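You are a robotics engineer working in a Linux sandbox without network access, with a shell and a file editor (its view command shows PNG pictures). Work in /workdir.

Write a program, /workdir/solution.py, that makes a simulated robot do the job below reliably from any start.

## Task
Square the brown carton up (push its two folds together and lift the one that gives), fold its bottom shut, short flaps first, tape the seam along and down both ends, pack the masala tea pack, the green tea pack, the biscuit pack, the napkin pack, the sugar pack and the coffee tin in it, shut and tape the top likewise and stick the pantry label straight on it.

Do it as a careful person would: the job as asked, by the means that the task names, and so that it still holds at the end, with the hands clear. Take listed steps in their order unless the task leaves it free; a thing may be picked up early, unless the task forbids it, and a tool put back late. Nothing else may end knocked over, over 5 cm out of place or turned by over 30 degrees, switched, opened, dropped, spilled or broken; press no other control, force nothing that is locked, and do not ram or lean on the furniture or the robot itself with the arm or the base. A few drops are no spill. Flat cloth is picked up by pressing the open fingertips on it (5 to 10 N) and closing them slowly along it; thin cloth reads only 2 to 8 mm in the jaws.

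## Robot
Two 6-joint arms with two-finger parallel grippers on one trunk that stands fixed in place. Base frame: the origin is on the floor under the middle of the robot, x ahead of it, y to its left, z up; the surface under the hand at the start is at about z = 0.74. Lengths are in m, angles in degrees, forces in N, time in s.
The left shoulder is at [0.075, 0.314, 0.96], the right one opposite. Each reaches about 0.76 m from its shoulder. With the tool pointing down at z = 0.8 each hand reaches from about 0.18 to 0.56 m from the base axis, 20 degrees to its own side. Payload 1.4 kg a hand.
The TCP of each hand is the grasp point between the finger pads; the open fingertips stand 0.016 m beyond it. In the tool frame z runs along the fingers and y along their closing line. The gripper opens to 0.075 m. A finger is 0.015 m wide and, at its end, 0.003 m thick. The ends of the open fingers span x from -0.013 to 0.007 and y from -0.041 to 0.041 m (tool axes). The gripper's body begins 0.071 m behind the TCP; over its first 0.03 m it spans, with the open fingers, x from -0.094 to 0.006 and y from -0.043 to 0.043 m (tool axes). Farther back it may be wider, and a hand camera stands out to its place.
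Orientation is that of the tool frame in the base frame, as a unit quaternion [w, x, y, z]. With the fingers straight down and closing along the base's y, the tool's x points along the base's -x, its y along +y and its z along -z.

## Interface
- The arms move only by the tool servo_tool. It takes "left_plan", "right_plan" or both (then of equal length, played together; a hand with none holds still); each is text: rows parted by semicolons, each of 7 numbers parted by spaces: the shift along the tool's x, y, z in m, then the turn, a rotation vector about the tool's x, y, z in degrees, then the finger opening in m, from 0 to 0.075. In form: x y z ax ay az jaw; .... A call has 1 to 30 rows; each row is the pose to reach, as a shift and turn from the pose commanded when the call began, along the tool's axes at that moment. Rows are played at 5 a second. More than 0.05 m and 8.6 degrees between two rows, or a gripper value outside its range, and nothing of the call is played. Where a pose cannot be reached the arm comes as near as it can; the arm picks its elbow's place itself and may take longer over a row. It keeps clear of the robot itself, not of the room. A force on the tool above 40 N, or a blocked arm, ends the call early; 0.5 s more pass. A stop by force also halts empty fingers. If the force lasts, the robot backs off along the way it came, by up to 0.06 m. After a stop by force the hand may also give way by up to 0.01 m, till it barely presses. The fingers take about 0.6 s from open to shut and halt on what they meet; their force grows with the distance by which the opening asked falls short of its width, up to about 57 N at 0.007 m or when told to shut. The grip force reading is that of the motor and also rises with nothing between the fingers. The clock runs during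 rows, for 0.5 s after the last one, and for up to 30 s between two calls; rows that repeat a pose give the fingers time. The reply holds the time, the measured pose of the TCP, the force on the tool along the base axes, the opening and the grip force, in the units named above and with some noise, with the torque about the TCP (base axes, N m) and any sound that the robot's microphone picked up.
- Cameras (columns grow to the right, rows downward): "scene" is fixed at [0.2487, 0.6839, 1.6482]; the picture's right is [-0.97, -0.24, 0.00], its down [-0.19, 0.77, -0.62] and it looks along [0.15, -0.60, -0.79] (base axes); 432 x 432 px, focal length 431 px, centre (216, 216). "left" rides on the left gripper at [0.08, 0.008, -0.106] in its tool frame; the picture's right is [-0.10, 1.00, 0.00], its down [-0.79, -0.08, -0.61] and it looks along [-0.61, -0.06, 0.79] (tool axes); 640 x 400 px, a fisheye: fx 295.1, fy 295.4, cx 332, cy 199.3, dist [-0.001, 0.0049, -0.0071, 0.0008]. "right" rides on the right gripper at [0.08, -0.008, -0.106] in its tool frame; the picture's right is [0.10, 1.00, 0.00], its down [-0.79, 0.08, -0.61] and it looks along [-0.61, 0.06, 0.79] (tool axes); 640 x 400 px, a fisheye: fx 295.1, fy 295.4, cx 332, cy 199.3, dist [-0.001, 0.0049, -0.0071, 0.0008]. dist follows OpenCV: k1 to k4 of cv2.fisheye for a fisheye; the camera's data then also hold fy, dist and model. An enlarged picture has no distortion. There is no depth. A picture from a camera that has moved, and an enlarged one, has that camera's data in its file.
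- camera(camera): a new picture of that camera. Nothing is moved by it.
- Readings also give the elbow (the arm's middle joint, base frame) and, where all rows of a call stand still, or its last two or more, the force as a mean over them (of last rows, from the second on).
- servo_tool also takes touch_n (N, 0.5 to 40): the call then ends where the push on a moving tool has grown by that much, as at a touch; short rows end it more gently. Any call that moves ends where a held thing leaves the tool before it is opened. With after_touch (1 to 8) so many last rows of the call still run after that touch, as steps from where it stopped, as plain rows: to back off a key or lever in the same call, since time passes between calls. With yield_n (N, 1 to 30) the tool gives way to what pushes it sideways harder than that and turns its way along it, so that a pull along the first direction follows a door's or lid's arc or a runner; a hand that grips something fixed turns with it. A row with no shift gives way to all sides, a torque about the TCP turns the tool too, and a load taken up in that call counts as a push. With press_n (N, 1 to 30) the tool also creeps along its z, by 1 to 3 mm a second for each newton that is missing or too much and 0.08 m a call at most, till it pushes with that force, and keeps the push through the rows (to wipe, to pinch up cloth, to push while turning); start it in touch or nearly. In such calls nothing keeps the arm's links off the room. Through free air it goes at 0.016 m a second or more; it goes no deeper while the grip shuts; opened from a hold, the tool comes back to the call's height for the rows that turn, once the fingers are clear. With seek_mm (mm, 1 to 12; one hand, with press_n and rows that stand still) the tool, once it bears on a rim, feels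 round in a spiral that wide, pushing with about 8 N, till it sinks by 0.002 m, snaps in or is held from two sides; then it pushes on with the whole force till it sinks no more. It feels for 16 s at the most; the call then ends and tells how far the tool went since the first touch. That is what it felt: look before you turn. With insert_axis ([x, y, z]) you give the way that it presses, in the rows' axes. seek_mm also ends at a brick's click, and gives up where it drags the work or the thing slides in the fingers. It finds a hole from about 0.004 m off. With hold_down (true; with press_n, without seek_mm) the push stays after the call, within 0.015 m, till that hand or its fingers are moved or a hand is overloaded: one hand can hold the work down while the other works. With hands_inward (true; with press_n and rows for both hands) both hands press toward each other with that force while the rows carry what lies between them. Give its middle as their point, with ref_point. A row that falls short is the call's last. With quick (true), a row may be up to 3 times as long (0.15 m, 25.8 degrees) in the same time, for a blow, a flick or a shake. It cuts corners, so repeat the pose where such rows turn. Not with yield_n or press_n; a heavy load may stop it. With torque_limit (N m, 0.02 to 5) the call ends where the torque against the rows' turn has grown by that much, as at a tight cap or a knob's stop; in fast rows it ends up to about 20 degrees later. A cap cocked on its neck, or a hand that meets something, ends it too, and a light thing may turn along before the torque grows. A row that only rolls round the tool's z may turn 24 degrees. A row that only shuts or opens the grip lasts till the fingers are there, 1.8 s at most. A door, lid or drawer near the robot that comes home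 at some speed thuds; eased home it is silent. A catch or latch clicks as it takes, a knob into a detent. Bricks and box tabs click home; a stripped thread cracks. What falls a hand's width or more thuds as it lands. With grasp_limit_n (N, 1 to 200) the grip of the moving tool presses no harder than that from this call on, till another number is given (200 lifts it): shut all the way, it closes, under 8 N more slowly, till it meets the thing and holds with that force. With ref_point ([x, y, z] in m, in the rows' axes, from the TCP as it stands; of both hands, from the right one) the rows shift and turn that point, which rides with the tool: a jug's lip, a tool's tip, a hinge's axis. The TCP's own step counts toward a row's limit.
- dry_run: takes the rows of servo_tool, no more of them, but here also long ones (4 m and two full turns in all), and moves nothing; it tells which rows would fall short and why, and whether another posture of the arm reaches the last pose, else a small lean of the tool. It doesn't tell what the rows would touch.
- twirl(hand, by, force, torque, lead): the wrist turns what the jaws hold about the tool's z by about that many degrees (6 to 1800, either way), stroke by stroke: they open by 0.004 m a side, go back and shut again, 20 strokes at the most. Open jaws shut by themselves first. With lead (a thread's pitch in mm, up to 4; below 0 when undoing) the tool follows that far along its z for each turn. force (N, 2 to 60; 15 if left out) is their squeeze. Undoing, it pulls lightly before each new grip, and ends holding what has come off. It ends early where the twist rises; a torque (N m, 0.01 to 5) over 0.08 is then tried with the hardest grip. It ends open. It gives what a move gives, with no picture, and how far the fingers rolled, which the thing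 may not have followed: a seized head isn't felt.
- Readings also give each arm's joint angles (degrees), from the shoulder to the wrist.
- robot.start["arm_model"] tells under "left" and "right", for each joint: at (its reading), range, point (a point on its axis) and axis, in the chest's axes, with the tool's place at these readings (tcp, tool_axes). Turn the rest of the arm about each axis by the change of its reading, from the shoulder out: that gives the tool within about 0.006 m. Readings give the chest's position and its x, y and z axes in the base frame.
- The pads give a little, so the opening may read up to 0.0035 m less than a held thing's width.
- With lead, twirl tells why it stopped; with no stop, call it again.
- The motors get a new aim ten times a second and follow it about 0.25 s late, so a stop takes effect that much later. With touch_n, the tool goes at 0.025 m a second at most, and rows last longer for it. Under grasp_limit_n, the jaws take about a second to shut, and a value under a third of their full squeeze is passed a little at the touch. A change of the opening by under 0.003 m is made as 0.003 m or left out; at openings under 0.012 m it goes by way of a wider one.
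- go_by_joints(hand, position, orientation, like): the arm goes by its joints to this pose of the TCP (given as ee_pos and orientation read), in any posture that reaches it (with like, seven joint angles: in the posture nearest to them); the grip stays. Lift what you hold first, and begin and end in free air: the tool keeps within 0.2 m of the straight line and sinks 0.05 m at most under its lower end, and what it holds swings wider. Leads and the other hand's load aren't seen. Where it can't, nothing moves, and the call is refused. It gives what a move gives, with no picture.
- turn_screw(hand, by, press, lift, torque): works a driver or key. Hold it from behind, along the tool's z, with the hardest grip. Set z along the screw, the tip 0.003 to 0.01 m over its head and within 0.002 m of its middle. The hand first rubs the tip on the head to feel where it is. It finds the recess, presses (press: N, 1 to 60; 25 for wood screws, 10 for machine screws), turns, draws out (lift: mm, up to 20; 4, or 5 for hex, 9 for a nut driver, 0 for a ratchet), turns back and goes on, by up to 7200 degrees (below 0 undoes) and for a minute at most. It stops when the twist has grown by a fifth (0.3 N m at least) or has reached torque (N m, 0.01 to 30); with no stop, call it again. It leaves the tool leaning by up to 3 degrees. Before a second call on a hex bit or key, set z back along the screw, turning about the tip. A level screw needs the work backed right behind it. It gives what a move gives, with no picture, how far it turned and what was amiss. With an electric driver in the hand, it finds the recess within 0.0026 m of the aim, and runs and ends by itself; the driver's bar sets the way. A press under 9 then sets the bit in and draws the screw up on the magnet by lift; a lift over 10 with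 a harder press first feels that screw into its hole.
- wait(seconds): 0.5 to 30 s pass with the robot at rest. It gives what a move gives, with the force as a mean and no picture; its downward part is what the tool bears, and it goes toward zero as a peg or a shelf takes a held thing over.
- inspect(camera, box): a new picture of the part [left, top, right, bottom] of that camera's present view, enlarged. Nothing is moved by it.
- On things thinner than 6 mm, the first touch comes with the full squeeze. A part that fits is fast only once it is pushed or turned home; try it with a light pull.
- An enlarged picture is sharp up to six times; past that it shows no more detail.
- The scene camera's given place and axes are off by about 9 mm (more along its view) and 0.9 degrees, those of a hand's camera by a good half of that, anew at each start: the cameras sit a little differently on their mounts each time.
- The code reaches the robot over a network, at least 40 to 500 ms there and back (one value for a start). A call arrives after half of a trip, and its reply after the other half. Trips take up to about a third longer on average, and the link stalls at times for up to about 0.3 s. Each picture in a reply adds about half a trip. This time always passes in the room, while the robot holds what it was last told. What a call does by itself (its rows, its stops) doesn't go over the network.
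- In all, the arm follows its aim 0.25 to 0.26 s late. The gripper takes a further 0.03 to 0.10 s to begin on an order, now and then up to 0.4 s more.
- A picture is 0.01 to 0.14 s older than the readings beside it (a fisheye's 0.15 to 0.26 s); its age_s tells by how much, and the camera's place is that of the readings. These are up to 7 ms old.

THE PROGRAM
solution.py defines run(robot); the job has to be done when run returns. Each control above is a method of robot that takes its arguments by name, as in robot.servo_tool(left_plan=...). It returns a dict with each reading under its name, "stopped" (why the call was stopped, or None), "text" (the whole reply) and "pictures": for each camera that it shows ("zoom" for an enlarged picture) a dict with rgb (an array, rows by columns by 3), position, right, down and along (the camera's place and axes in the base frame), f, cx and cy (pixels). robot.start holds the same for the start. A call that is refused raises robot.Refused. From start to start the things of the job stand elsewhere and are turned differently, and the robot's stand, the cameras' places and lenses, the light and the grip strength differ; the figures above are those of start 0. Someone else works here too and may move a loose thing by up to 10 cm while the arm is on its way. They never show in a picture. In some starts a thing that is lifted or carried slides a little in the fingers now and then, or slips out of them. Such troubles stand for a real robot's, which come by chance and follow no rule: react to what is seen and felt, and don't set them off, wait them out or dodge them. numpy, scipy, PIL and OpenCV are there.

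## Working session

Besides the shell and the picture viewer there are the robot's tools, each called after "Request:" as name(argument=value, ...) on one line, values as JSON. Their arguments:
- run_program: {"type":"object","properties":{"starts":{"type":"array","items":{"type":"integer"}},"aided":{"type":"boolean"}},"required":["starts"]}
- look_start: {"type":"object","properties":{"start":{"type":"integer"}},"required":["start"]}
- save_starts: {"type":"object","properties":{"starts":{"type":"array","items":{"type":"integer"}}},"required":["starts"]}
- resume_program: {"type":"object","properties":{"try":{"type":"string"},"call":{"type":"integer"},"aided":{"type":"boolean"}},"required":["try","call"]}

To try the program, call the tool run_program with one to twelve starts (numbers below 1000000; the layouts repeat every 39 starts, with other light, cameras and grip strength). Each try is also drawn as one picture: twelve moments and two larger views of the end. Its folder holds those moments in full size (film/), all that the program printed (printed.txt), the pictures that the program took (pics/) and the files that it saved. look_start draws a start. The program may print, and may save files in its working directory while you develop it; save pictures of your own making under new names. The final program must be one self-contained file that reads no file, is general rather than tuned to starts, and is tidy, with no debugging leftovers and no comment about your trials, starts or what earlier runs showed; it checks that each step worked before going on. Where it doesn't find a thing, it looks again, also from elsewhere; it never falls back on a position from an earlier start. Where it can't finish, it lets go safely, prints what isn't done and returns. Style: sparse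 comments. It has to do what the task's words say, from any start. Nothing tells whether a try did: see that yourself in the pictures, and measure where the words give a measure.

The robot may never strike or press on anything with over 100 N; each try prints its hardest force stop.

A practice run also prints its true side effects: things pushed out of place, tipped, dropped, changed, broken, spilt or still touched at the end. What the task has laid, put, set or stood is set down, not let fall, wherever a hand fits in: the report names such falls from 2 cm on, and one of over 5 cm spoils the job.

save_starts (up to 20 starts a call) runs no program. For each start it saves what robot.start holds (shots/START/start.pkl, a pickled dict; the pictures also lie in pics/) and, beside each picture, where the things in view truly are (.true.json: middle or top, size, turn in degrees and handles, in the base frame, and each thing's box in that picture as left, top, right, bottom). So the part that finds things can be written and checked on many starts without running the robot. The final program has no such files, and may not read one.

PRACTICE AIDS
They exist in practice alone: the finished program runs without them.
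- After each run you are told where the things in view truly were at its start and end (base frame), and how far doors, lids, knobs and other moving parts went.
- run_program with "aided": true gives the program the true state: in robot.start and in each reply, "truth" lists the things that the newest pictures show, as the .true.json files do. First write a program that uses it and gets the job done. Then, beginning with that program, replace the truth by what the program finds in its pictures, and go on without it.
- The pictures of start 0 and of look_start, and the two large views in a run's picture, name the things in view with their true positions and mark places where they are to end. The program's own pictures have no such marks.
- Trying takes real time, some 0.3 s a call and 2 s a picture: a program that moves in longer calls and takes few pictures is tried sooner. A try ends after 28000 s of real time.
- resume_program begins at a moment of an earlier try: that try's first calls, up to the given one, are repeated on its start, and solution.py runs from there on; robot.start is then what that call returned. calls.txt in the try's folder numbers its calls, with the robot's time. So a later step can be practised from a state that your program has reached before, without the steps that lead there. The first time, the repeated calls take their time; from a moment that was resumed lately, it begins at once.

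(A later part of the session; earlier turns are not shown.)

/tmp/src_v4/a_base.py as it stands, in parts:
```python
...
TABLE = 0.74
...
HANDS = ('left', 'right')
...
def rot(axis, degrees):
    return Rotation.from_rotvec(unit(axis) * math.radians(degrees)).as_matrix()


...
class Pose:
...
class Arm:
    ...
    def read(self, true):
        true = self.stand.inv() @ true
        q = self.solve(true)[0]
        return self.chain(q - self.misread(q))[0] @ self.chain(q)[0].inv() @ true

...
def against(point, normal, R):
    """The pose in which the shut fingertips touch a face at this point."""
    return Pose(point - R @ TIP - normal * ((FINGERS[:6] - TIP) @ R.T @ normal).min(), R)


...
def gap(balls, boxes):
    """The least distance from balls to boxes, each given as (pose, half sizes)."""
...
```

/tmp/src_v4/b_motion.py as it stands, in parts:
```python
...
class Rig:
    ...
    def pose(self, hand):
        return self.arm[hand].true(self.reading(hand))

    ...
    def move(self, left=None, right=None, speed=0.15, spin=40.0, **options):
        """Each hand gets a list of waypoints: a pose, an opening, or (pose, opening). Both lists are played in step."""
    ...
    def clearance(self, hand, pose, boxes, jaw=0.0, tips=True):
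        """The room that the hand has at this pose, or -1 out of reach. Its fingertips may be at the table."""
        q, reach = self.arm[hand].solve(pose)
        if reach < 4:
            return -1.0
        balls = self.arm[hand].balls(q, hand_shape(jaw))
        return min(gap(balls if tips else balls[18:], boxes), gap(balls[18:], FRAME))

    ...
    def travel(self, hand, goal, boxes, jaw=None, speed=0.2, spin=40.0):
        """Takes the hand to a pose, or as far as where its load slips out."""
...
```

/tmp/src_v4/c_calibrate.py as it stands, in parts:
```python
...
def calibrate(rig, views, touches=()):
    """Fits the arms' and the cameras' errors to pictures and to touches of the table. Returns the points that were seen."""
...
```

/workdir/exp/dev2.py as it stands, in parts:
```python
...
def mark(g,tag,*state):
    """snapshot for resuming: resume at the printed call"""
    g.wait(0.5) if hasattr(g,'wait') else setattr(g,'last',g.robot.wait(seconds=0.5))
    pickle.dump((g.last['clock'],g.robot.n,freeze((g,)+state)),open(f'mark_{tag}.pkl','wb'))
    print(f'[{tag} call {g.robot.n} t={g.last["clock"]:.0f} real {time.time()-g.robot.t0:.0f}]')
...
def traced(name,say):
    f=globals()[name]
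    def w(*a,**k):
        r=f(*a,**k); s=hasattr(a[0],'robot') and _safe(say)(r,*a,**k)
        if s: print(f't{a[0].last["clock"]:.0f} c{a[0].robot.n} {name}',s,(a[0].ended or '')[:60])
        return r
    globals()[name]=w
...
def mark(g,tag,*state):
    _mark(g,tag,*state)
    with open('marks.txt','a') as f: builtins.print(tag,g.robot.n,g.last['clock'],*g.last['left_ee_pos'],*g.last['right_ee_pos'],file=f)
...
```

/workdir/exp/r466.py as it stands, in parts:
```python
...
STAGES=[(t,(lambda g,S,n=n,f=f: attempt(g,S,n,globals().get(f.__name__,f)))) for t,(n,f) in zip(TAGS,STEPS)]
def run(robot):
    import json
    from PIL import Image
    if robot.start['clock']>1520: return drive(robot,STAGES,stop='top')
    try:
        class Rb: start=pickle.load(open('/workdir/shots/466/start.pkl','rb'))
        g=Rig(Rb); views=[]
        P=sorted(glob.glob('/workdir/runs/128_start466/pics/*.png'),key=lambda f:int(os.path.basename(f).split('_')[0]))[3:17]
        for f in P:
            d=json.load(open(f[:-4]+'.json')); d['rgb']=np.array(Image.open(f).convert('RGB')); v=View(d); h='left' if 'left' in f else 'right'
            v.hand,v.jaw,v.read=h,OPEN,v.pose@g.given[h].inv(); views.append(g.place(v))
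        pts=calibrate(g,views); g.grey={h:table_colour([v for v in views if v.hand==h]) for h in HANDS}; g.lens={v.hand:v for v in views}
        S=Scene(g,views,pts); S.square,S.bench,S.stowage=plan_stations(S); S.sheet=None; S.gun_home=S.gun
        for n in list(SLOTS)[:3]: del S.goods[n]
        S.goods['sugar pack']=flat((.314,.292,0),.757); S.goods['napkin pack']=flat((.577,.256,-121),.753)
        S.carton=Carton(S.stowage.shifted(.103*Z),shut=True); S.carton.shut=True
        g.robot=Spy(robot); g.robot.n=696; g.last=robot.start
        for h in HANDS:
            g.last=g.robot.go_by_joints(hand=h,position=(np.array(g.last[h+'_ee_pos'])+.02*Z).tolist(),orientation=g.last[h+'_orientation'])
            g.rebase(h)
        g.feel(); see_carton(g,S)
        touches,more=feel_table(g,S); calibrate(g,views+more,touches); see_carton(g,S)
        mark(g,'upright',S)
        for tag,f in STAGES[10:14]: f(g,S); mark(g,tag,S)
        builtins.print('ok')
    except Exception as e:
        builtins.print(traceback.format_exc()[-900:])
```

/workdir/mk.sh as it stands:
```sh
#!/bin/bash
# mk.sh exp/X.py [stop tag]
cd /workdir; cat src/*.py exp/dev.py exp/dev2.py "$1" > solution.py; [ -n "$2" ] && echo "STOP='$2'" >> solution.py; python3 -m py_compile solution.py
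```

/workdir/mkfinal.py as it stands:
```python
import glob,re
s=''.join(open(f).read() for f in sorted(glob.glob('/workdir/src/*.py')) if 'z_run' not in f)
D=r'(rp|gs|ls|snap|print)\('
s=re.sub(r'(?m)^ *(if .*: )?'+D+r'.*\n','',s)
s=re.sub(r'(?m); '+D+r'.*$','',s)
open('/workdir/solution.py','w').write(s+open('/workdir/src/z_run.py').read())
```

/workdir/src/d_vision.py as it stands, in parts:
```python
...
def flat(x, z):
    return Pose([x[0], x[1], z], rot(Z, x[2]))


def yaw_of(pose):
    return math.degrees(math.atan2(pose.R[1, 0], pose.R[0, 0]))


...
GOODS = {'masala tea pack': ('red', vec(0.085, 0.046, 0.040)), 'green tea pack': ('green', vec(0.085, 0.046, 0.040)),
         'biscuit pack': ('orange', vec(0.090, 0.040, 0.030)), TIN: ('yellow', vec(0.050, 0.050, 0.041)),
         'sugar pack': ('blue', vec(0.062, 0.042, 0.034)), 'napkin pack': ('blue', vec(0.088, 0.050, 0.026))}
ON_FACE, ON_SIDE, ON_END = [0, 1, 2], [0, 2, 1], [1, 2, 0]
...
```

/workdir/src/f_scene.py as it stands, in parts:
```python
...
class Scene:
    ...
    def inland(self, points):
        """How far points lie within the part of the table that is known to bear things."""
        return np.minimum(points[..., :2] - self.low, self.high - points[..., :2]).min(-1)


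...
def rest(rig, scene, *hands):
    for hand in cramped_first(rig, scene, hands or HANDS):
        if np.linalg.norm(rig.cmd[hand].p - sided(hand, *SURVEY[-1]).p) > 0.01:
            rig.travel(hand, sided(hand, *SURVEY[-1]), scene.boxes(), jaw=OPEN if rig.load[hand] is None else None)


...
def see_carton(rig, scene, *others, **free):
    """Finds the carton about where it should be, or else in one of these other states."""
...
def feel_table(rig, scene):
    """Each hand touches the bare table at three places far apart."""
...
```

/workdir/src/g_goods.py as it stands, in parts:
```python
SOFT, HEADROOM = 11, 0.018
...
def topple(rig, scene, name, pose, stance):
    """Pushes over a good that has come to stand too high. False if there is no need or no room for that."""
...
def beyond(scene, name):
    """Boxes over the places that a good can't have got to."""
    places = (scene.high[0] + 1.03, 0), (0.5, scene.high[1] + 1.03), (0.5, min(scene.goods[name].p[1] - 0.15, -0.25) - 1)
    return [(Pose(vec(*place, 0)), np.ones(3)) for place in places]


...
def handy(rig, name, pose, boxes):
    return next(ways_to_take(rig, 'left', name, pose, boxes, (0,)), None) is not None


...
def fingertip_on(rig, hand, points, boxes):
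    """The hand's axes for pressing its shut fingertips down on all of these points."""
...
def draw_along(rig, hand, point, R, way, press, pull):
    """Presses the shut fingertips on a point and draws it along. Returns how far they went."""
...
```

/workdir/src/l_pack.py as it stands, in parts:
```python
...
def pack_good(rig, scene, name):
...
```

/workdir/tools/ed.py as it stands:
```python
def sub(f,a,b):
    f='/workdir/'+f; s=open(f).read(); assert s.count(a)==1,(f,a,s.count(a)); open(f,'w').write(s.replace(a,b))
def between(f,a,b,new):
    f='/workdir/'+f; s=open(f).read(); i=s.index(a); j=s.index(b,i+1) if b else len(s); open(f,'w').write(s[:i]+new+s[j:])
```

Request:
resume_program(try="128_start466", call=696, aided=true)

```text
start 466: the program ran to its end; ended at 2788 s after 653 calls; force stops 0; side effects: none; picture: runs/131_start466/film.png
truly, at the start (base frame, m): brown carton middle [0.34, -0.042, 0.742], turned -77.0 degrees; masala tea pack middle [0.426, 0.248, 0.76], turned 149.0 degrees; brown carton inside top [0.297, -0.052, 0.828], turned -77.0 degrees; green tea pack middle [0.309, 0.199, 0.76], turned 138.0 degrees; biscuit pack middle [0.611, -0.076, 0.755], turned -81.0 degrees; napkin pack middle [0.572, 0.25, 0.753], turned -104.0 degrees; sugar pack middle [0.617, -0.283, 0.757], turned 69.0 degrees; coffee tin middle [0.619, 0.072, 0.76], turned -146.0 degrees; pantry label middle [0.76, -0.376, 0.815], turned -80.0 degrees; brown carton front bottom flap middle [0.249, -0.064, 0.742], turned to 0.0 degrees (shut 90.0, open 0.0); brown carton back bottom flap middle [0.289, -0.229, 0.752], turned to 0.0 degrees (shut 90.0, open 0.0); brown carton back wall middle [0.38, -0.207, 0.752], turned to 178.0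 degrees (shut 90.0, open 0.0); brown carton left bottom flap middle [0.244, -0.024, 0.749], turned to 0.0 degrees (shut 90.0, open 0.0); brown carton left wall middle [0.331, -0.003, 0.749], turned to 2.0 degrees (shut 90.0, open 0.0); brown carton front top flap middle [0.432, -0.02, 0.742], turned to 0.0 degrees (shut 90.0, open 0.0); brown carton back top flap middle [0.471, -0.185, 0.752], turned to 0.0 degrees (shut 90.0, open 0.0)
truly, at the end (base frame, m): brown carton middle [0.265, -0.028, 0.792], turned 92.0 degrees; pantry label middle [0.76, -0.376, 0.815], turned -80.0 degrees; brown carton right top flap middle [0.349, 0.058, 0.839], turned to 90.0 degrees (shut 90.0, open 0.0); brown carton right wall middle [0.348, 0.101, 0.792], turned to 89.7 degrees (shut 90.0, open 0.0); brown carton left wall middle [0.355, -0.152, 0.792], turned to 89.7 degrees (shut 90.0, open 0.0); brown carton left top flap middle [0.353, -0.109, 0.839], turned to 90.0 degrees (shut 90.0, open 0.0); brown carton front top flap middle [0.308, -0.027, 0.843], turned to 90.2 degrees (shut 90.0, open 0.0); brown carton back top flap middle [0.395, -0.024, 0.843], turned to 90.2 degrees (shut 90.0, open 0.0); brown carton back wall middle [0.438, -0.023, 0.792], turned to 90.3 degrees (shut 90.0, open 0.0); red tape gun middle [0.455, -0.533, 0.769], turned 30.0 degrees
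truly, parts that move: brown carton front bottom flap turns from 90 (shut) to 0 (open) degrees: 0 at the start, 0 to 90.2 on the way, 90 at the end; brown carton back bottom flap turns from 90 (shut) to 0 (open) degrees: 0 at the start, 0 to 90.1 on the way, 90 at the end; brown carton back wall turns from 90 (shut) to 0 (open) degrees: 178 at the start, 90.2 to 178 on the way, 90.3 at the end; brown carton left bottom flap turns from 90 (shut) to 0 (open) degrees: 0 at the start, 0 to 89.9 on the way, 89.7 at the end; brown carton left wall turns from 90 (shut) to 0 (open) degrees: 2 at the start, 2 to 89.8 on the way, 89.7 at the end; brown carton front top flap turns from 90 (shut) to 0 (open) degrees: 0 at the start, 0 to 90.3 on the way, 90.2 at the end; brown carton back top flap turns from 90 (shut) to 0 (open) degrees: 0 at the start, -0.5 to 90.3 on the way, 90.2 at the end; brown carton right top flap turns from 90 (shut) to 0 (open) degrees: -0 at the start, -0 to 140.8 on the way, 90 at the end
ok
```

```bash
cd /workdir; cut -c1-200 runs/131_start466/log.txt | sed 's/M \[.*//' | head -70; cat runs/131_start466/marks.txt
```

```text
t1508 c702 see_carton q0.85 at [0.331, 0.007, 0.792] yaw -6.0 err [2, -1, 1] -1.5 skew 0.0/0.5 [0, 0, 0, 0] rb=90 
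t1597 c773 see_carton q0.88 at [0.33, 0.007, 0.792] yaw -6.5 err [2, -1, 1] -2.0 skew 0.0/0.5 [0, 0, 0, 0]  
[upright call 774 t=1599 real 49]
look_for napkin pack [0.48, 0.72, 0.41]
look_for napkin pack [0.49, 0.69, 0.48]
look_for napkin pack [0.36, 0.79, 0.65]
look_for napkin pack [0.46, 0.7, 0.54]
look_for napkin pack [0.45, 0.69, 0.6]
look_for napkin pack [0.46, 0.69, 0.51]
Trying again to pack the goods: the napkin pack was lost.
t1818 c878 see_carton q0.88 at [0.333, 0.008, 0.792] yaw -5.4 err [4, 0, 1] -0.9 skew 0.0/0.5 [0, 0, 0, 0]  
look_for napkin pack [0.45, 0.67, 0.65]
look_for napkin pack [0.45, 0.71, 0.63]
look_for napkin pack [0.63, 0.81, 0.46]
look_for napkin pack [0.46, 0.7, 0.51]
look_for napkin pack [0.46, 0.7, 0.49]
look_for napkin pack [0.48, 0.76, 0.63]
Trying again to pack the goods: the napkin pack was lost.
t2042 c987 see_carton q0.88 at [0.332, 0.008, 0.792] yaw -6.7 err [3, 0, 1] -2.1 skew 0.0/0.5 [0, 0, 0, 0]  
t2054 c991 see_good nap False err [-6, -20] 2.3 
t2054 c991 pick nap left (-1, 0.026, 0) False w 0.0746 inhand [-3, -66, 83] believed None 
look_for napkin pack [0.43, 0.69, 0.67]
look_for napkin pack [0.45, 0.72, 0.5]
look_for napkin pack [0.83, 0.79, 0.84]
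t2149 c1042 see_good nap False err [-1, -5] -2.9 
t2149 c1042 pick nap left (-1, 0.026, 0) False w 0.075 inhand [101, -157, 363] believed None 
t2154 c1044 see_good nap True err [-1, -5] -2.9 
t2164 c1049 pick nap left (0, 0.0, 0) True w 0.0435 inhand [-6, 9, 10] believed [-5, 0, 9] 
t2172 c1054 put nap None [0.52, 0.21, 0.753] err [2, -18] -1.0 
t2174 c1056 see_good nap True err [9, -6] -4.1 
t2182 c1061 pick nap left (-1, 0.026, 0) True w 0.0442 inhand [22, 10, 9] believed [24, 0, 8] 
  low [0.001 0.    0.003] l F[0, 0, 0] w0.0442 
  set [0.001 0.    0.001] in[20, 39] h6 yaw4 tilt169 l F[0, 0, 0] w0.0442 
t2204 c1073 stow nap True mas in[65, -77] h-1 yaw2 tilt0 | gre in[-57, -84] h-1 yaw4 tilt0 | bis in[5, -80] h-1 yaw2 tilt0 | nap in[21, 38] h-1 yaw5 tilt176 
  low [0.    0.    0.002] l F[-1, 1, 1] w0.0 
  pushed [-0.007  0.    -0.002] in[48, 44] h-1 yaw19 tilt175 l F[-1, 2, 1] w0.0 
t2229 c1086 see_carton q0.87 at [0.335, 0.009, 0.792] yaw -6.6 err [4, 1, 1] -1.4 skew 0.0/0.5 [0, 0, 0, 0] rb=90 
t2237 c1089 see_good sug True err [7, -3] -0.9 
t2247 c1094 pick sug left (-1, 0.011, 0) True w 0.0413 inhand [13, 4, 9] believed [7, 0, 9] 
  low [ 0.001 -0.002  0.002] l F[3, -3, -2] w0.0413 
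  set [ 0.    -0.002 -0.   ] in[-20, 21] h2 yaw2 tilt1 l F[0, 1, 1] w0.0413 
t2266 c1105 stow sug True mas in[64, -78] h-1 yaw1 tilt0 | gre in[-58, -84] h-1 yaw4 tilt0 | bis in[5, -79] h-1 yaw1 tilt0 | nap in[48, 45] h-1 yaw19 tilt180 | sug in[-20, 20] h-2 yaw2 tilt4 
  low [-0.    -0.001 -0.001] l F[-1, 1, 2] w0.0 
  pushed [ 0.005  0.001 -0.001] in[-62, 16] h-2 yaw1 tilt4 l F[-4, 4, 2] w0.0 
t2289 c1117 see_carton q0.87 at [0.335, 0.007, 0.792] yaw -6.5 err [5, -1, 1] -1.3 skew 0.0/0.5 [0, 0, 0, 0] rb=90 
t2300 c1121 see_good cof True err [13, -14] -0.0 
t2300 c1121 pick cof left (30, 0.0, 0) False w 0.075 inhand [25, 13, 72] believed None 
look_for coffee tin [0.83]
t2332 c1140 see_good cof False err [-1, -5] 0.0 
t2332 c1140 pick cof left (40, 0.0, 0) False w 0.075 inhand [106, -309, 448] believed None 
t2338 c1143 see_good cof True err [0, -8] 0.0 
t2344 c1148 pick cof left (30, 0.0, 0) False w 0.075 inhand [20, 8, 63] believed None 
t2346 c1151 see_good cof True err [10, -11] 0.0 
t2346 c1151 pick cof left (30, 0.0, 0) False w 0.075 inhand [30, 8, 64] believed None 
t2349 c1154 see_good cof True err [2, -9] 0.0 
t2358 c1159 pick cof left (40, 0.0, 0) True w 0.0479 inhand [-5, 9, 11] believed [-7, 0, 12] 
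t2368 c1165 put cof None [0.53, 0.11, 0.76] err [4, -11] -0.0 
t2371 c1167 see_good cof True err [6, -11] -0.0 
t2382 c1174 pick cof left (-2, 0, 0) True w 0.0486 inhand [-13, -7, -4] believed [-3, 0, 17] 
  low [ 0.001 -0.001 -0.001] l F[0, 0, 0] w0.0486 
  set [ 0.    -0.    -0.003] in[-1, 11] h1 yaw28 tilt5 l F[0, 0, 0] w0.0486 
t2406 c1184 stow cof True mas in[63, -78] h-1 yaw1 tilt0 | gre in[-59, -84] h-1 yaw4 tilt0 | bis in[5, -79] h-1 yaw1 tilt0 | nap in[51, 47] h-1 yaw14 tilt180 | sug in[-63, 16] h-2 yaw1 tilt4 | cof in[
t2416 c1188 see_carton q0.86 at [0.336, 0.008, 0.792] yaw -7.0 err [4, 0, 1] -1.6 skew 0.0/0.5 [0, 0, 0, 0] rb=90 
[packed call 1189 t=2417 real 449]
t2447 c1199 see_carton q0.85 at [0.352, -0.029, 0.792] yaw 3.3 err [5, -5, 1] 0.2 skew 0.0/0.5 [0, 0, 0, 0] lb=90 
  left 2.2 -0.002 l F[1, 4, 3] w0.0 r F[2, 0, -1] w0.0 
t2471 c1213 see_carton q0.89 at [0.354, -0.027, 0.792] yaw 1.1 err [5, -2, 0] -1.3 skew 0.0/0.5 [0, 0, 24, 0] lb=90 rb=90 rt=20 
  right 2.2 -0.002 l F[0, -1, 0] w0.0 r F[0, -3, 2] w0.0 
t2498 c1226 see_carton q0.84 at [0.353, -0.031, 0.792] yaw 1.9 err [4, -6, 1] -0.6 skew 0.0/0.5 [0, 0, 24, 24] lt=20 rb=90 rt=19 
  press 54 [(1.7, 4), (1.7, 0)] l F[-2, 4, 3] w0.0 r F[1, -3, 5] w0.0 
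upright 774 1598.9 0.2763 0.0854 1.0528 0.1658 -0.1328 1.0282
packed 1189 2417.3 0.2613 0.1279 1.0263 0.1694 -0.1296 1.0274
tshort 1263 2602.8 0.2225 0.1654 1.0067 0.1558 -0.1948 1.0551
top 1278 2656.3 0.1983 0.1394 1.0092 0.2442 -0.1362 1.0642
strip3 1349 2787.5 0.2809 0.1804 0.9156 0.3048 -0.2678 0.9326
```

```bash
cd /workdir; grep topple runs/131_start466/trace.txt | cut -c1-150 | head -24; cat > /tmp/e.py <<'E'
exec(open('/workdir/tools/ed.py').read())
f='src/g_goods.py'
between(f,'def topple(','def beyond(','''def topple(rig, scene, name, pose, stance):
    """Pushes a good over from its end, or draws it over from its side. False if there is no need or no room for that."""
    size, height, boxes, on_end = GOODS[name][1][stance], GOODS[name][1][2], scene.boxes(name), stance == ON_END
    top = pose.p + (size[2] - height / 2) * Z
    itself, turns = [(Pose(top - size[2] / 2 * Z, pose.R), size / 2)], (90, -90, 0, 180) if on_end else (90, -90)
    for choosy, turn, hand in itertools.product((True, False), turns, HANDS) if size[2] > height + HEADROOM else ():
        way = rot(Z, turn) @ pose.R[:, 0]
        fallen = flat((*(pose.p + 0.85 * size[2] * way)[:2], yaw_of(pose) + turn * on_end), TABLE + height / 2)
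        room = gap(np.c_[fallen.p + np.outer((-0.03, 0, 0.025), fallen.R[:, 0]), np.full(3, 0.02)], boxes)
        if room > 0 and scene.inland(fallen.p) > 0.02 and (not choosy or handy(rig, name, fallen, boxes)):
            points = [top + s * way + up * Z for s, up in (((-0.048, -0.028), (-0.022, -0.022)) if on_end else ((0.007, 0),)) + ((0.035, 0.002),)]
            R = fingertip_on(rig, hand, points, boxes)
            if R is not None and (not on_end or rig.clearance(hand, against(points[0], Z, R), itself) > 0.006):
                rest(rig, scene, HANDS[hand == 'left'])
                rig.travel(hand, against(points[0] + 0.04 * Z, Z, R), boxes + itself, jaw=0.0)
                if on_end:
                    rig.move(**{hand: against(points[0], Z, R)}, speed=0.08)
                    rig.move(**{hand: [against(p, Z, R) for p in (*points[1:], points[2] + 0.04 * Z)]}, speed=0.2)
                else:
                    draw_along(rig, hand, points[0], R, 0.045 * way, 2.5, 1)
                return True
    return False


''')
E
python3 /tmp/e.py; python3 - <<'E'
s=open('/workdir/exp/r466.py').read()
s=s.replace("        for tag,f in STAGES[10:14]: f(g,S); mark(g,tag,S)\n","        pack_good(g,S,'napkin pack')\n").replace("        touches,more=feel_table(g,S); calibrate(g,views+more,touches); see_carton(g,S)\n","        touches,more=feel_table(g,S); calibrate(g,views+more,touches); see_carton(g,S)\n")
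s+='''
traced('topple',lambda r,g,S,n,pose,st: r and f"{n[:3]} {st} from {np.round(pose.p,3).tolist()} truth {g.robot.T[n]['centre']} {g.robot.T[n].get('tilt')}")
'''
open('/workdir/exp/r466b.py','w').write(s)
E
./mk.sh exp/r466b.py
```

```text
807 t1675 topple>travel l[613,227,826]F[7,0,-1]w0 M [0.329, 0.008, 0.793] rv [125, -5, 125] th 90 bb=90 rb=90
808 t1676 look_for>topple l[611,225,785]F[3,0,0]w0 M [0.329, 0.008, 0.793] rv [125, -5, 125] th 90 bb=90 rb=90
809 t1678 look_for>topple l[540,268,843]F[-2,0,-2]w0 M [0.329, 0.008, 0.793] rv [125, -5, 125] th 90 bb=90 rb=90
827 t1712 topple>travel l[505,339,828]F[-5,-1,-1]w27 M [0.328, 0.008, 0.793] rv [124, -5, 125] th 90 rb=90
828 t1713 look_for>topple l[509,338,790]F[-6,0,1]w0 M [0.328, 0.008, 0.793] rv [124, -5, 125] th 90 rb=90
829 t1715 look_for>topple l[525,259,843]F[-6,1,-1]w0 M [0.329, 0.008, 0.793] rv [125, -5, 125] th 90 bb=90 rb=90
859 t1776 topple>travel l[513,326,828]F[4,-1,0]w21 M [0.329, 0.008, 0.793] rv [125, -5, 125] th 90 rb=90
860 t1778 look_for>topple l[515,324,790]F[2,0,2]w0 M [0.329, 0.008, 0.793] rv [125, -5, 125] th 90 rb=90
861 t1779 look_for>topple l[518,241,844]F[-2,0,-1]w0 M [0.329, 0.008, 0.793] rv [125, -5, 125] th 90 bb=90 rb=90
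912 t1893 topple>travel l[520,214,828]F[-7,2,0]w24 M [0.329, 0.008, 0.793] rv [125, -5, 125] th 90 bb=90 rb=90
913 t1894 look_for>topple l[523,215,791]F[5,-1,0]w0 M [0.329, 0.008, 0.793] rv [125, -5, 125] th 90 bb=90 rb=90
914 t1895 look_for>topple l[513,295,844]F[1,0,-1]w0 M [0.329, 0.008, 0.793] rv [125, -5, 125] th 90 bb=90 rb=90
932 t1928 topple>travel l[533,347,828]F[-8,-1,-1]w30 M [0.328, 0.008, 0.793] rv [124, -5, 125] th 90 rb=90
933 t1930 look_for>topple l[537,346,789]F[-6,0,1]w0 M [0.328, 0.008, 0.793] rv [124, -5, 125] th 90 rb=90
934 t1931 look_for>topple l[508,267,843]F[3,1,-1]w0 M [0.329, 0.008, 0.793] rv [125, -5, 125] th 90 bb=90 rb=90
964 t1992 topple>travel l[512,216,829]F[-2,1,1]w22 M [0.329, 0.008, 0.793] rv [125, -5, 125] th 90 bb=90 rb=90
965 t1993 look_for>topple l[516,215,791]F[0,0,0]w0 M [0.329, 0.008, 0.793] rv [125, -5, 125] th 90 bb=90 rb=90
966 t1994 look_for>topple l[506,297,845]F[0,0,-3]w0 M [0.329, 0.008, 0.793] rv [125, -5, 125] th 90 bb=90 rb=90
980 t2028 topple>travel l[531,348,829]F[0,0,0]w27 M [0.328, 0.008, 0.793] rv [124, -5, 125] th 90 rb=90
981 t2029 look_for>topple l[535,347,791]F[-7,0,0]w0 M [0.328, 0.008, 0.793] rv [124, -5, 125] th 90 rb=90
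982 t2031 look_for>topple l[502,269,845]F[-1,0,-2]w0 M [0.329, 0.008, 0.793] rv [125, -5, 125] th 90 bb=90 rb=90
1023 t2118 topple>travel l[504,313,826]F[2,1,0]w29 M [0.329, 0.008, 0.793] rv [125, -5, 125] th 90 rb=90
1024 t2120 look_for>topple l[505,313,788]F[3,1,-1]w7 M [0.328, 0.008, 0.793] rv [125, -5, 125] th 90 bb=90 rb=90
1025 t2121 look_for>topple l[511,230,843]F[-1,0,-2]w0 M [0.329, 0.008, 0.793] rv [125, -5, 125] th 90 bb=90 rb=90
```

Request:
resume_program(try="128_start466", call=696, aided=true)

```text
start 466: the program ran to its end; ended at 1754 s after 161 calls; force stops 0; side effects: none; picture: runs/132_start466/film.png
truly, at the start (base frame, m): brown carton middle [0.34, -0.042, 0.742], turned -77.0 degrees; masala tea pack middle [0.426, 0.248, 0.76], turned 149.0 degrees; brown carton inside top [0.297, -0.052, 0.828], turned -77.0 degrees; green tea pack middle [0.309, 0.199, 0.76], turned 138.0 degrees; biscuit pack middle [0.611, -0.076, 0.755], turned -81.0 degrees; napkin pack middle [0.572, 0.25, 0.753], turned -104.0 degrees; sugar pack middle [0.617, -0.283, 0.757], turned 69.0 degrees; coffee tin middle [0.619, 0.072, 0.76], turned -146.0 degrees; pantry label middle [0.76, -0.376, 0.815], turned -80.0 degrees; brown carton front bottom flap middle [0.249, -0.064, 0.742], turned to 0.0 degrees (shut 90.0, open 0.0); brown carton back bottom flap middle [0.289, -0.229, 0.752], turned to 0.0 degrees (shut 90.0, open 0.0); brown carton back wall middle [0.38, -0.207, 0.752], turned to 178.0 degrees (shut 90.0, open 0.0); brown carton left bottom flap middle [0.244, -0.024, 0.749], turned to 0.0 degrees (shut 90.0, open 0.0); brown carton left wall middle [0.331, -0.003, 0.749], turned to 2.0 degrees (shut 90.0,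 open 0.0); brown carton front top flap middle [0.432, -0.02, 0.742], turned to 0.0 degrees (shut 90.0, open 0.0); brown carton back top flap middle [0.471, -0.185, 0.752], turned to 0.0 degrees (shut 90.0, open 0.0)
truly, at the end (base frame, m): brown carton middle [0.242, 0.014, 0.792], turned 85.0 degrees; masala tea pack middle [0.384, -0.076, 0.767], turned 85.0 degrees; brown carton inside top [0.329, 0.007, 0.748], turned 85.0 degrees; biscuit pack middle [0.325, -0.072, 0.762], turned 85.0 degrees; napkin pack middle [0.355, 0.042, 0.76], turned -93.0 degrees; sugar pack middle [0.314, 0.292, 0.757], turned 0.0 degrees; coffee tin middle [0.619, 0.072, 0.76], turned -146.0 degrees; pantry label middle [0.76, -0.376, 0.815], turned -80.0 degrees; brown carton back wall middle [0.415, 0.002, 0.792], turned to 90.5 degrees (shut 90.0, open 0.0); brown carton back bottom flap middle [0.372, 0.005, 0.742], turned to 90.1 degrees (shut 90.0, open 0.0); brown carton back top flap middle [0.416, 0.002, 0.886], turned to -0.5 degrees (shut 90.0, open 0.0); brown carton front bottom flap middle [0.285, 0.011, 0.742], turned to 90.2 degrees (shut 90.0, open 0.0); brown carton right bottom flap middle [0.336, 0.091, 0.746], turned to 89.9 degrees (shut 90.0, open 0.0); brown carton right wall middle [0.339, 0.134, 0.792], turned to 89.5 degrees (shut 90.0, open 0.0); brown carton left bottom flap middle [0.322, -0.076, 0.746], turned to 89.9 degrees (shut 90.0, open 0.0); brown carton front top flap middle [0.243, 0.014, 0.886], turned to 1.1 degrees (shut 90.0, open 0.0)
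truly, parts that move: brown carton front bottom flap turns from 90 (shut) to 0 (open) degrees: 0 at the start, 0 to 90.2 on the way, 90.2 at the end; brown carton back bottom flap turns from 90 (shut) to 0 (open) degrees: 0 at the start, 0 to 90.1 on the way, 90.1 at the end; brown carton back wall turns from 90 (shut) to 0 (open) degrees: 178 at the start, 90.5 to 178 on the way, 90.5 at the end; brown carton left bottom flap turns from 90 (shut) to 0 (open) degrees: 0 at the start, 0 to 89.9 on the way, 89.9 at the end; brown carton left wall turns from 90 (shut) to 0 (open) degrees: 2 at the start, 2 to 89.5 on the way, 89.5 at the end; brown carton front top flap turns from 90 (shut) to 0 (open) degrees: 0 at the start, 0 to 1.1 on the way, 1.1 at the end; brown carton back top flap turns from 90 (shut) to 0 (open) degrees: 0 at the start, -0.5 to 0 on the way, -0.5 at the end; brown carton right top flap turns from 90 (shut) to 0 (open) degrees: -0 at the start, -0 to -0 on the way, -0 at the end
ok
```

```bash
cd /workdir; R=$(ls -d runs/* | tail -1); cut -c1-200 $R/log.txt | sed 's/M \[.*//' | head -40; grep "draw_along\|topple" $R/trace.txt | cut -c1-130 | head -30
```

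```text
t1509 c702 see_carton q0.86 at [0.33, 0.006, 0.792] yaw -6.5 err [1, -2, 1] -1.9 skew 0.0/0.5 [0, 0, 0, 0] rb=90 
t1601 c776 see_carton q0.88 at [0.331, 0.008, 0.792] yaw -5.9 err [3, 0, 1] -1.4 skew 0.0/0.5 [0, 0, 0, 0]  
[upright call 777 t=1603 real 51]
look_for napkin pack [0.44, 0.71, 0.41]
look_for napkin pack [0.47, 0.69, 0.5]
t1689 c821 topple nap [0, 2, 1] from [0.584, 0.25, 0.753] truth [0.569, 0.256, 0.753] 0 
look_for napkin pack [0.8, 0.68, 0.53]
t1716 c838 see_good nap False err [3, -11] -2.2 
t1716 c838 pick nap left (-1, 0.026, 0) False w 0.0747 inhand [41, -140, 392] believed None 
t1724 c840 see_good nap True err [10, -10] -4.9 
t1734 c845 pick nap left (-1, 0.026, 0) True w 0.0422 inhand [28, -11, 11] believed [24, 0, 11] 
  low [ 0.001 -0.001  0.002] l F[-2, 3, 1] w0.0422 
  set [ 0.001 -0.002  0.   ] in[21, 39] h6 yaw1 tilt11 l F[0, 0, 0] w0.0422 
t1754 c857 stow nap True mas in[64, -78] h-1 yaw1 tilt0 | gre in[-59, -83] h-1 yaw3 tilt0 | bis in[4, -80] h-1 yaw1 tilt0 | nap in[23, 37] h-1 yaw3 tilt4 
812 t1679 topple>travel l[570,255,854]F[7,-1,0]w23 M [0.329, 0.008, 0.793] rv [125, -5, 125] th 90 bb=90 rb=90
813 t1681 topple>draw_along l[576,253,826]F[-5,0,0]w0 M [0.329, 0.008, 0.793] rv [125, -5, 125] th 90 bb=90 rb=90
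814 t1681 draw_along>settle l[574,251,820]F[2,-1,1]w0 M [0.329, 0.008, 0.793] rv [125, -5, 125] th 90 bb=90 rb=90
815 t1682 draw_along>touch l[573,251,816]F[1,1,1]w0 M [0.329, 0.008, 0.793] rv [125, -5, 125] th 90 bb=90 rb=90
816 t1683 draw_along>touch l[574,251,812]F[1,0,0]w0 M [0.329, 0.008, 0.793] rv [125, -5, 125] th 90 bb=90 rb=90
817 t1684 draw_along>touch l[574,251,807]F[2,1,2]w0 M [0.329, 0.008, 0.793] rv [125, -5, 125] th 90 bb=90 rb=90
818 t1685 draw_along>touch l[575,251,806]F[2,-1,3]w0 M [0.329, 0.008, 0.793] rv [125, -5, 125] th 90 bb=90 rb=90
819 t1686 draw_along>touch l[576,251,804]F[6,0,4]w0 M [0.329, 0.008, 0.793] rv [125, -5, 125] th 90 bb=90 rb=90
820 t1688 topple>draw_along l[524,278,794]F[2,-1,0]w0 M [0.329, 0.008, 0.793] rv [125, -5, 125] th 90 bb=90 rb=90
821 t1689 topple>draw_along l[522,277,842]F[-6,0,-1]w75 M [0.329, 0.008, 0.793] rv [125, -5, 125] th 90 bb=90 rb=90
```

```bash
cd /workdir; python3 mkfinal.py; python3 tools/lint.py; cp solution.py final_v5.py; cp -r src /tmp/src_v5
diff final_v4.py solution.py | grep '^>' | cut -c1-170; python3 -c "
import ast;ast.parse(open('/workdir/solution.py').read())"; grep -n "print(\|open(" solution.py
```

```text
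unused run
undefined set()
long [(913, 162)]
> def vacant(point, boxes):
>     return outside(boxes).flat[np.linalg.norm(TABLETOP[..., :2] - point[:2], axis=2).argmin()]
> 
> 
> ON_FACE, ON_SIDE, ON_END = [0, 1, 2], [0, 2, 1], [1, 2, 0]
> def find_good(sight, name, taken=(), near=None, stance=ON_FACE, hidden=()):
>     """A good on the table or, if its last pose is given, near that and on the same ground. The search skips the hidden shapes.
>     In any stance, its height is given as if it lay on its face."""
>     colour, size = GOODS[name][0], GOODS[name][1][stance]
>     rise = (size[2] - GOODS[name][1][2]) / 2
>     z = TABLE + size[2] / 2 if near is None else near.p[2] + rise
>         return pose.shifted(-rise * Z), quality
>         plan = sight.plan(round(z + size[2] / 2, 2), lambda p: p.white - p.cream) * np.clip(cv2.GaussianBlur(plan, (0, 0), 4), 0.01, 0.05) * outside(taken, 0.015)
>         found = max(((pose, quality * vacant(pose.p, taken)) for pose, quality in map(fit, places)), key=lambda f: f[1])
>         self.stance = dict.fromkeys(GOODS, ON_FACE)
> SOFT, HEADROOM = 11, 0.018
>     pose, quality = find_good(sight, name, others, old, scene.stance[name], scene.carton.outline() if scene.carton else [])
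>         (_, lying), (upright, better) = (find_good(Sight(rig, views + sight.views), name, others, old, s) for s in (scene.stance[name], ON_END))
>         if better > max(lying + 0.06, 0.8) and topple(rig, scene, name, upright, ON_END):
> def topple(rig, scene, name, pose, stance):
>     """Pushes a good over from its end, or draws it over from its side. False if there is no need or no room for that."""
>     size, height, boxes, on_end = GOODS[name][1][stance], GOODS[name][1][2], scene.boxes(name), stance == ON_END
>     top = pose.p + (size[2] - height / 2) * Z
>     itself, turns = [(Pose(top - size[2] / 2 * Z, pose.R), size / 2)], (90, -90, 0, 180) if on_end else (90, -90)
>     for choosy, turn, hand in itertools.product((True, False), turns, HANDS) if size[2] > height + HEADROOM else ():
>         fallen = flat((*(pose.p + 0.85 * size[2] * way)[:2], yaw_of(pose) + turn * on_end), TABLE + height / 2)
>         room = gap(np.c_[fallen.p + np.outer((-0.03, 0, 0.025), fallen.R[:, 0]), np.full(3, 0.02)], boxes)
>             points = [top + s * way + up * Z for s, up in (((-0.048, -0.028), (-0.022, -0.022)) if on_end else ((0.007, 0),)) + ((0.035, 0.002),)]
>             if R is not None and (not on_end or rig.clearance(hand, against(points[0], Z, R), itself) > 0.006):
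>                 if on_end:
>                     rig.move(**{hand: against(points[0], Z, R)}, speed=0.08)
>                     rig.move(**{hand: [against(p, Z, R) for p in (*points[1:], points[2] + 0.04 * Z)]}, speed=0.2)
>                 else:
>                     draw_along(rig, hand, points[0], R, 0.045 * way, 2.5, 1)
> def beyond(scene, name):
>     """Boxes over the places that a good can't have got to."""
>     places = (scene.high[0] + 1.03, 0), (0.5, scene.high[1] + 1.03), (0.5, min(scene.goods[name].p[1] - 0.15, -0.25) - 1)
>     return [(Pose(vec(*place, 0)), np.ones(3)) for place in places]
> 
> 
>     """Searches the table for a good, sees that it does not stand too high and notes how it lies. False if it isn't there."""
>     taken, hidden, views = scene.boxes(name, 'carton') + beyond(scene, name), scene.carton.outline() if scene.carton else [], []
>     for postures in ((1, 2, 4, 6), (0, 3, 5, 6)) * 3:
>         enough, views = 0.55 if views else 0.72, views[-8:] + look_round(rig, scene, postures).views
>         sight = Sight(rig, views)
>         fits = [(*find_good(sight, name, taken, None, s, hidden), s) for s in ([ON_FACE] if name == TIN else [ON_FACE, ON_SIDE, ON_END])]
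>         pose, quality, stance = max(fits[:2], key=lambda f: f[1] + 0.05 * (f[2] == ON_FACE))
>         upright, better, _ = fits[-1]
>         on_end = better > max(quality + 0.02, enough, 0.6)
>         if on_end and topple(rig, scene, name, upright, ON_END) or quality > enough and topple(rig, scene, name, pose, stance):
>             views = []
>         elif quality > enough:
>             scene.goods[name], scene.stance[name] = pose.shifted(SHEET_TOP * Z * scene.on_sheet(pose.p)), stance
>             scene.found = scene.goods[name], views
>         pose, quality = find_good(sight, name, scene.boxes(name), old, scene.stance[name])
> def holding_flat(rig, hand, name):
>     return rig.width(hand) > GOODS[name][1][1] - HEADROOM
> 
> 
>             scene.goods[name], rolled = goal, not holding_flat(rig, hand, name)
>             return find_again(rig, scene, name) if rolled else None
>     if holding_flat(rig, 'left', name):
>         if trim is not None and holding_flat(rig, 'left', name):
1688:def fold_open(rig, scene, sheet, start, height):
1754:        scene.carton, scene.sheet = lying_on(sheet, fold_open(rig, scene, sheet, start, height)), None
2886:            print(f'Trying again to {name}: {mishap}.')
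2901:        print(f'Stopped: {mishap}. Not done: {", ".join(name for name, _ in todo)}.')
2905:        print('The carton is packed, taped and labelled.')
```

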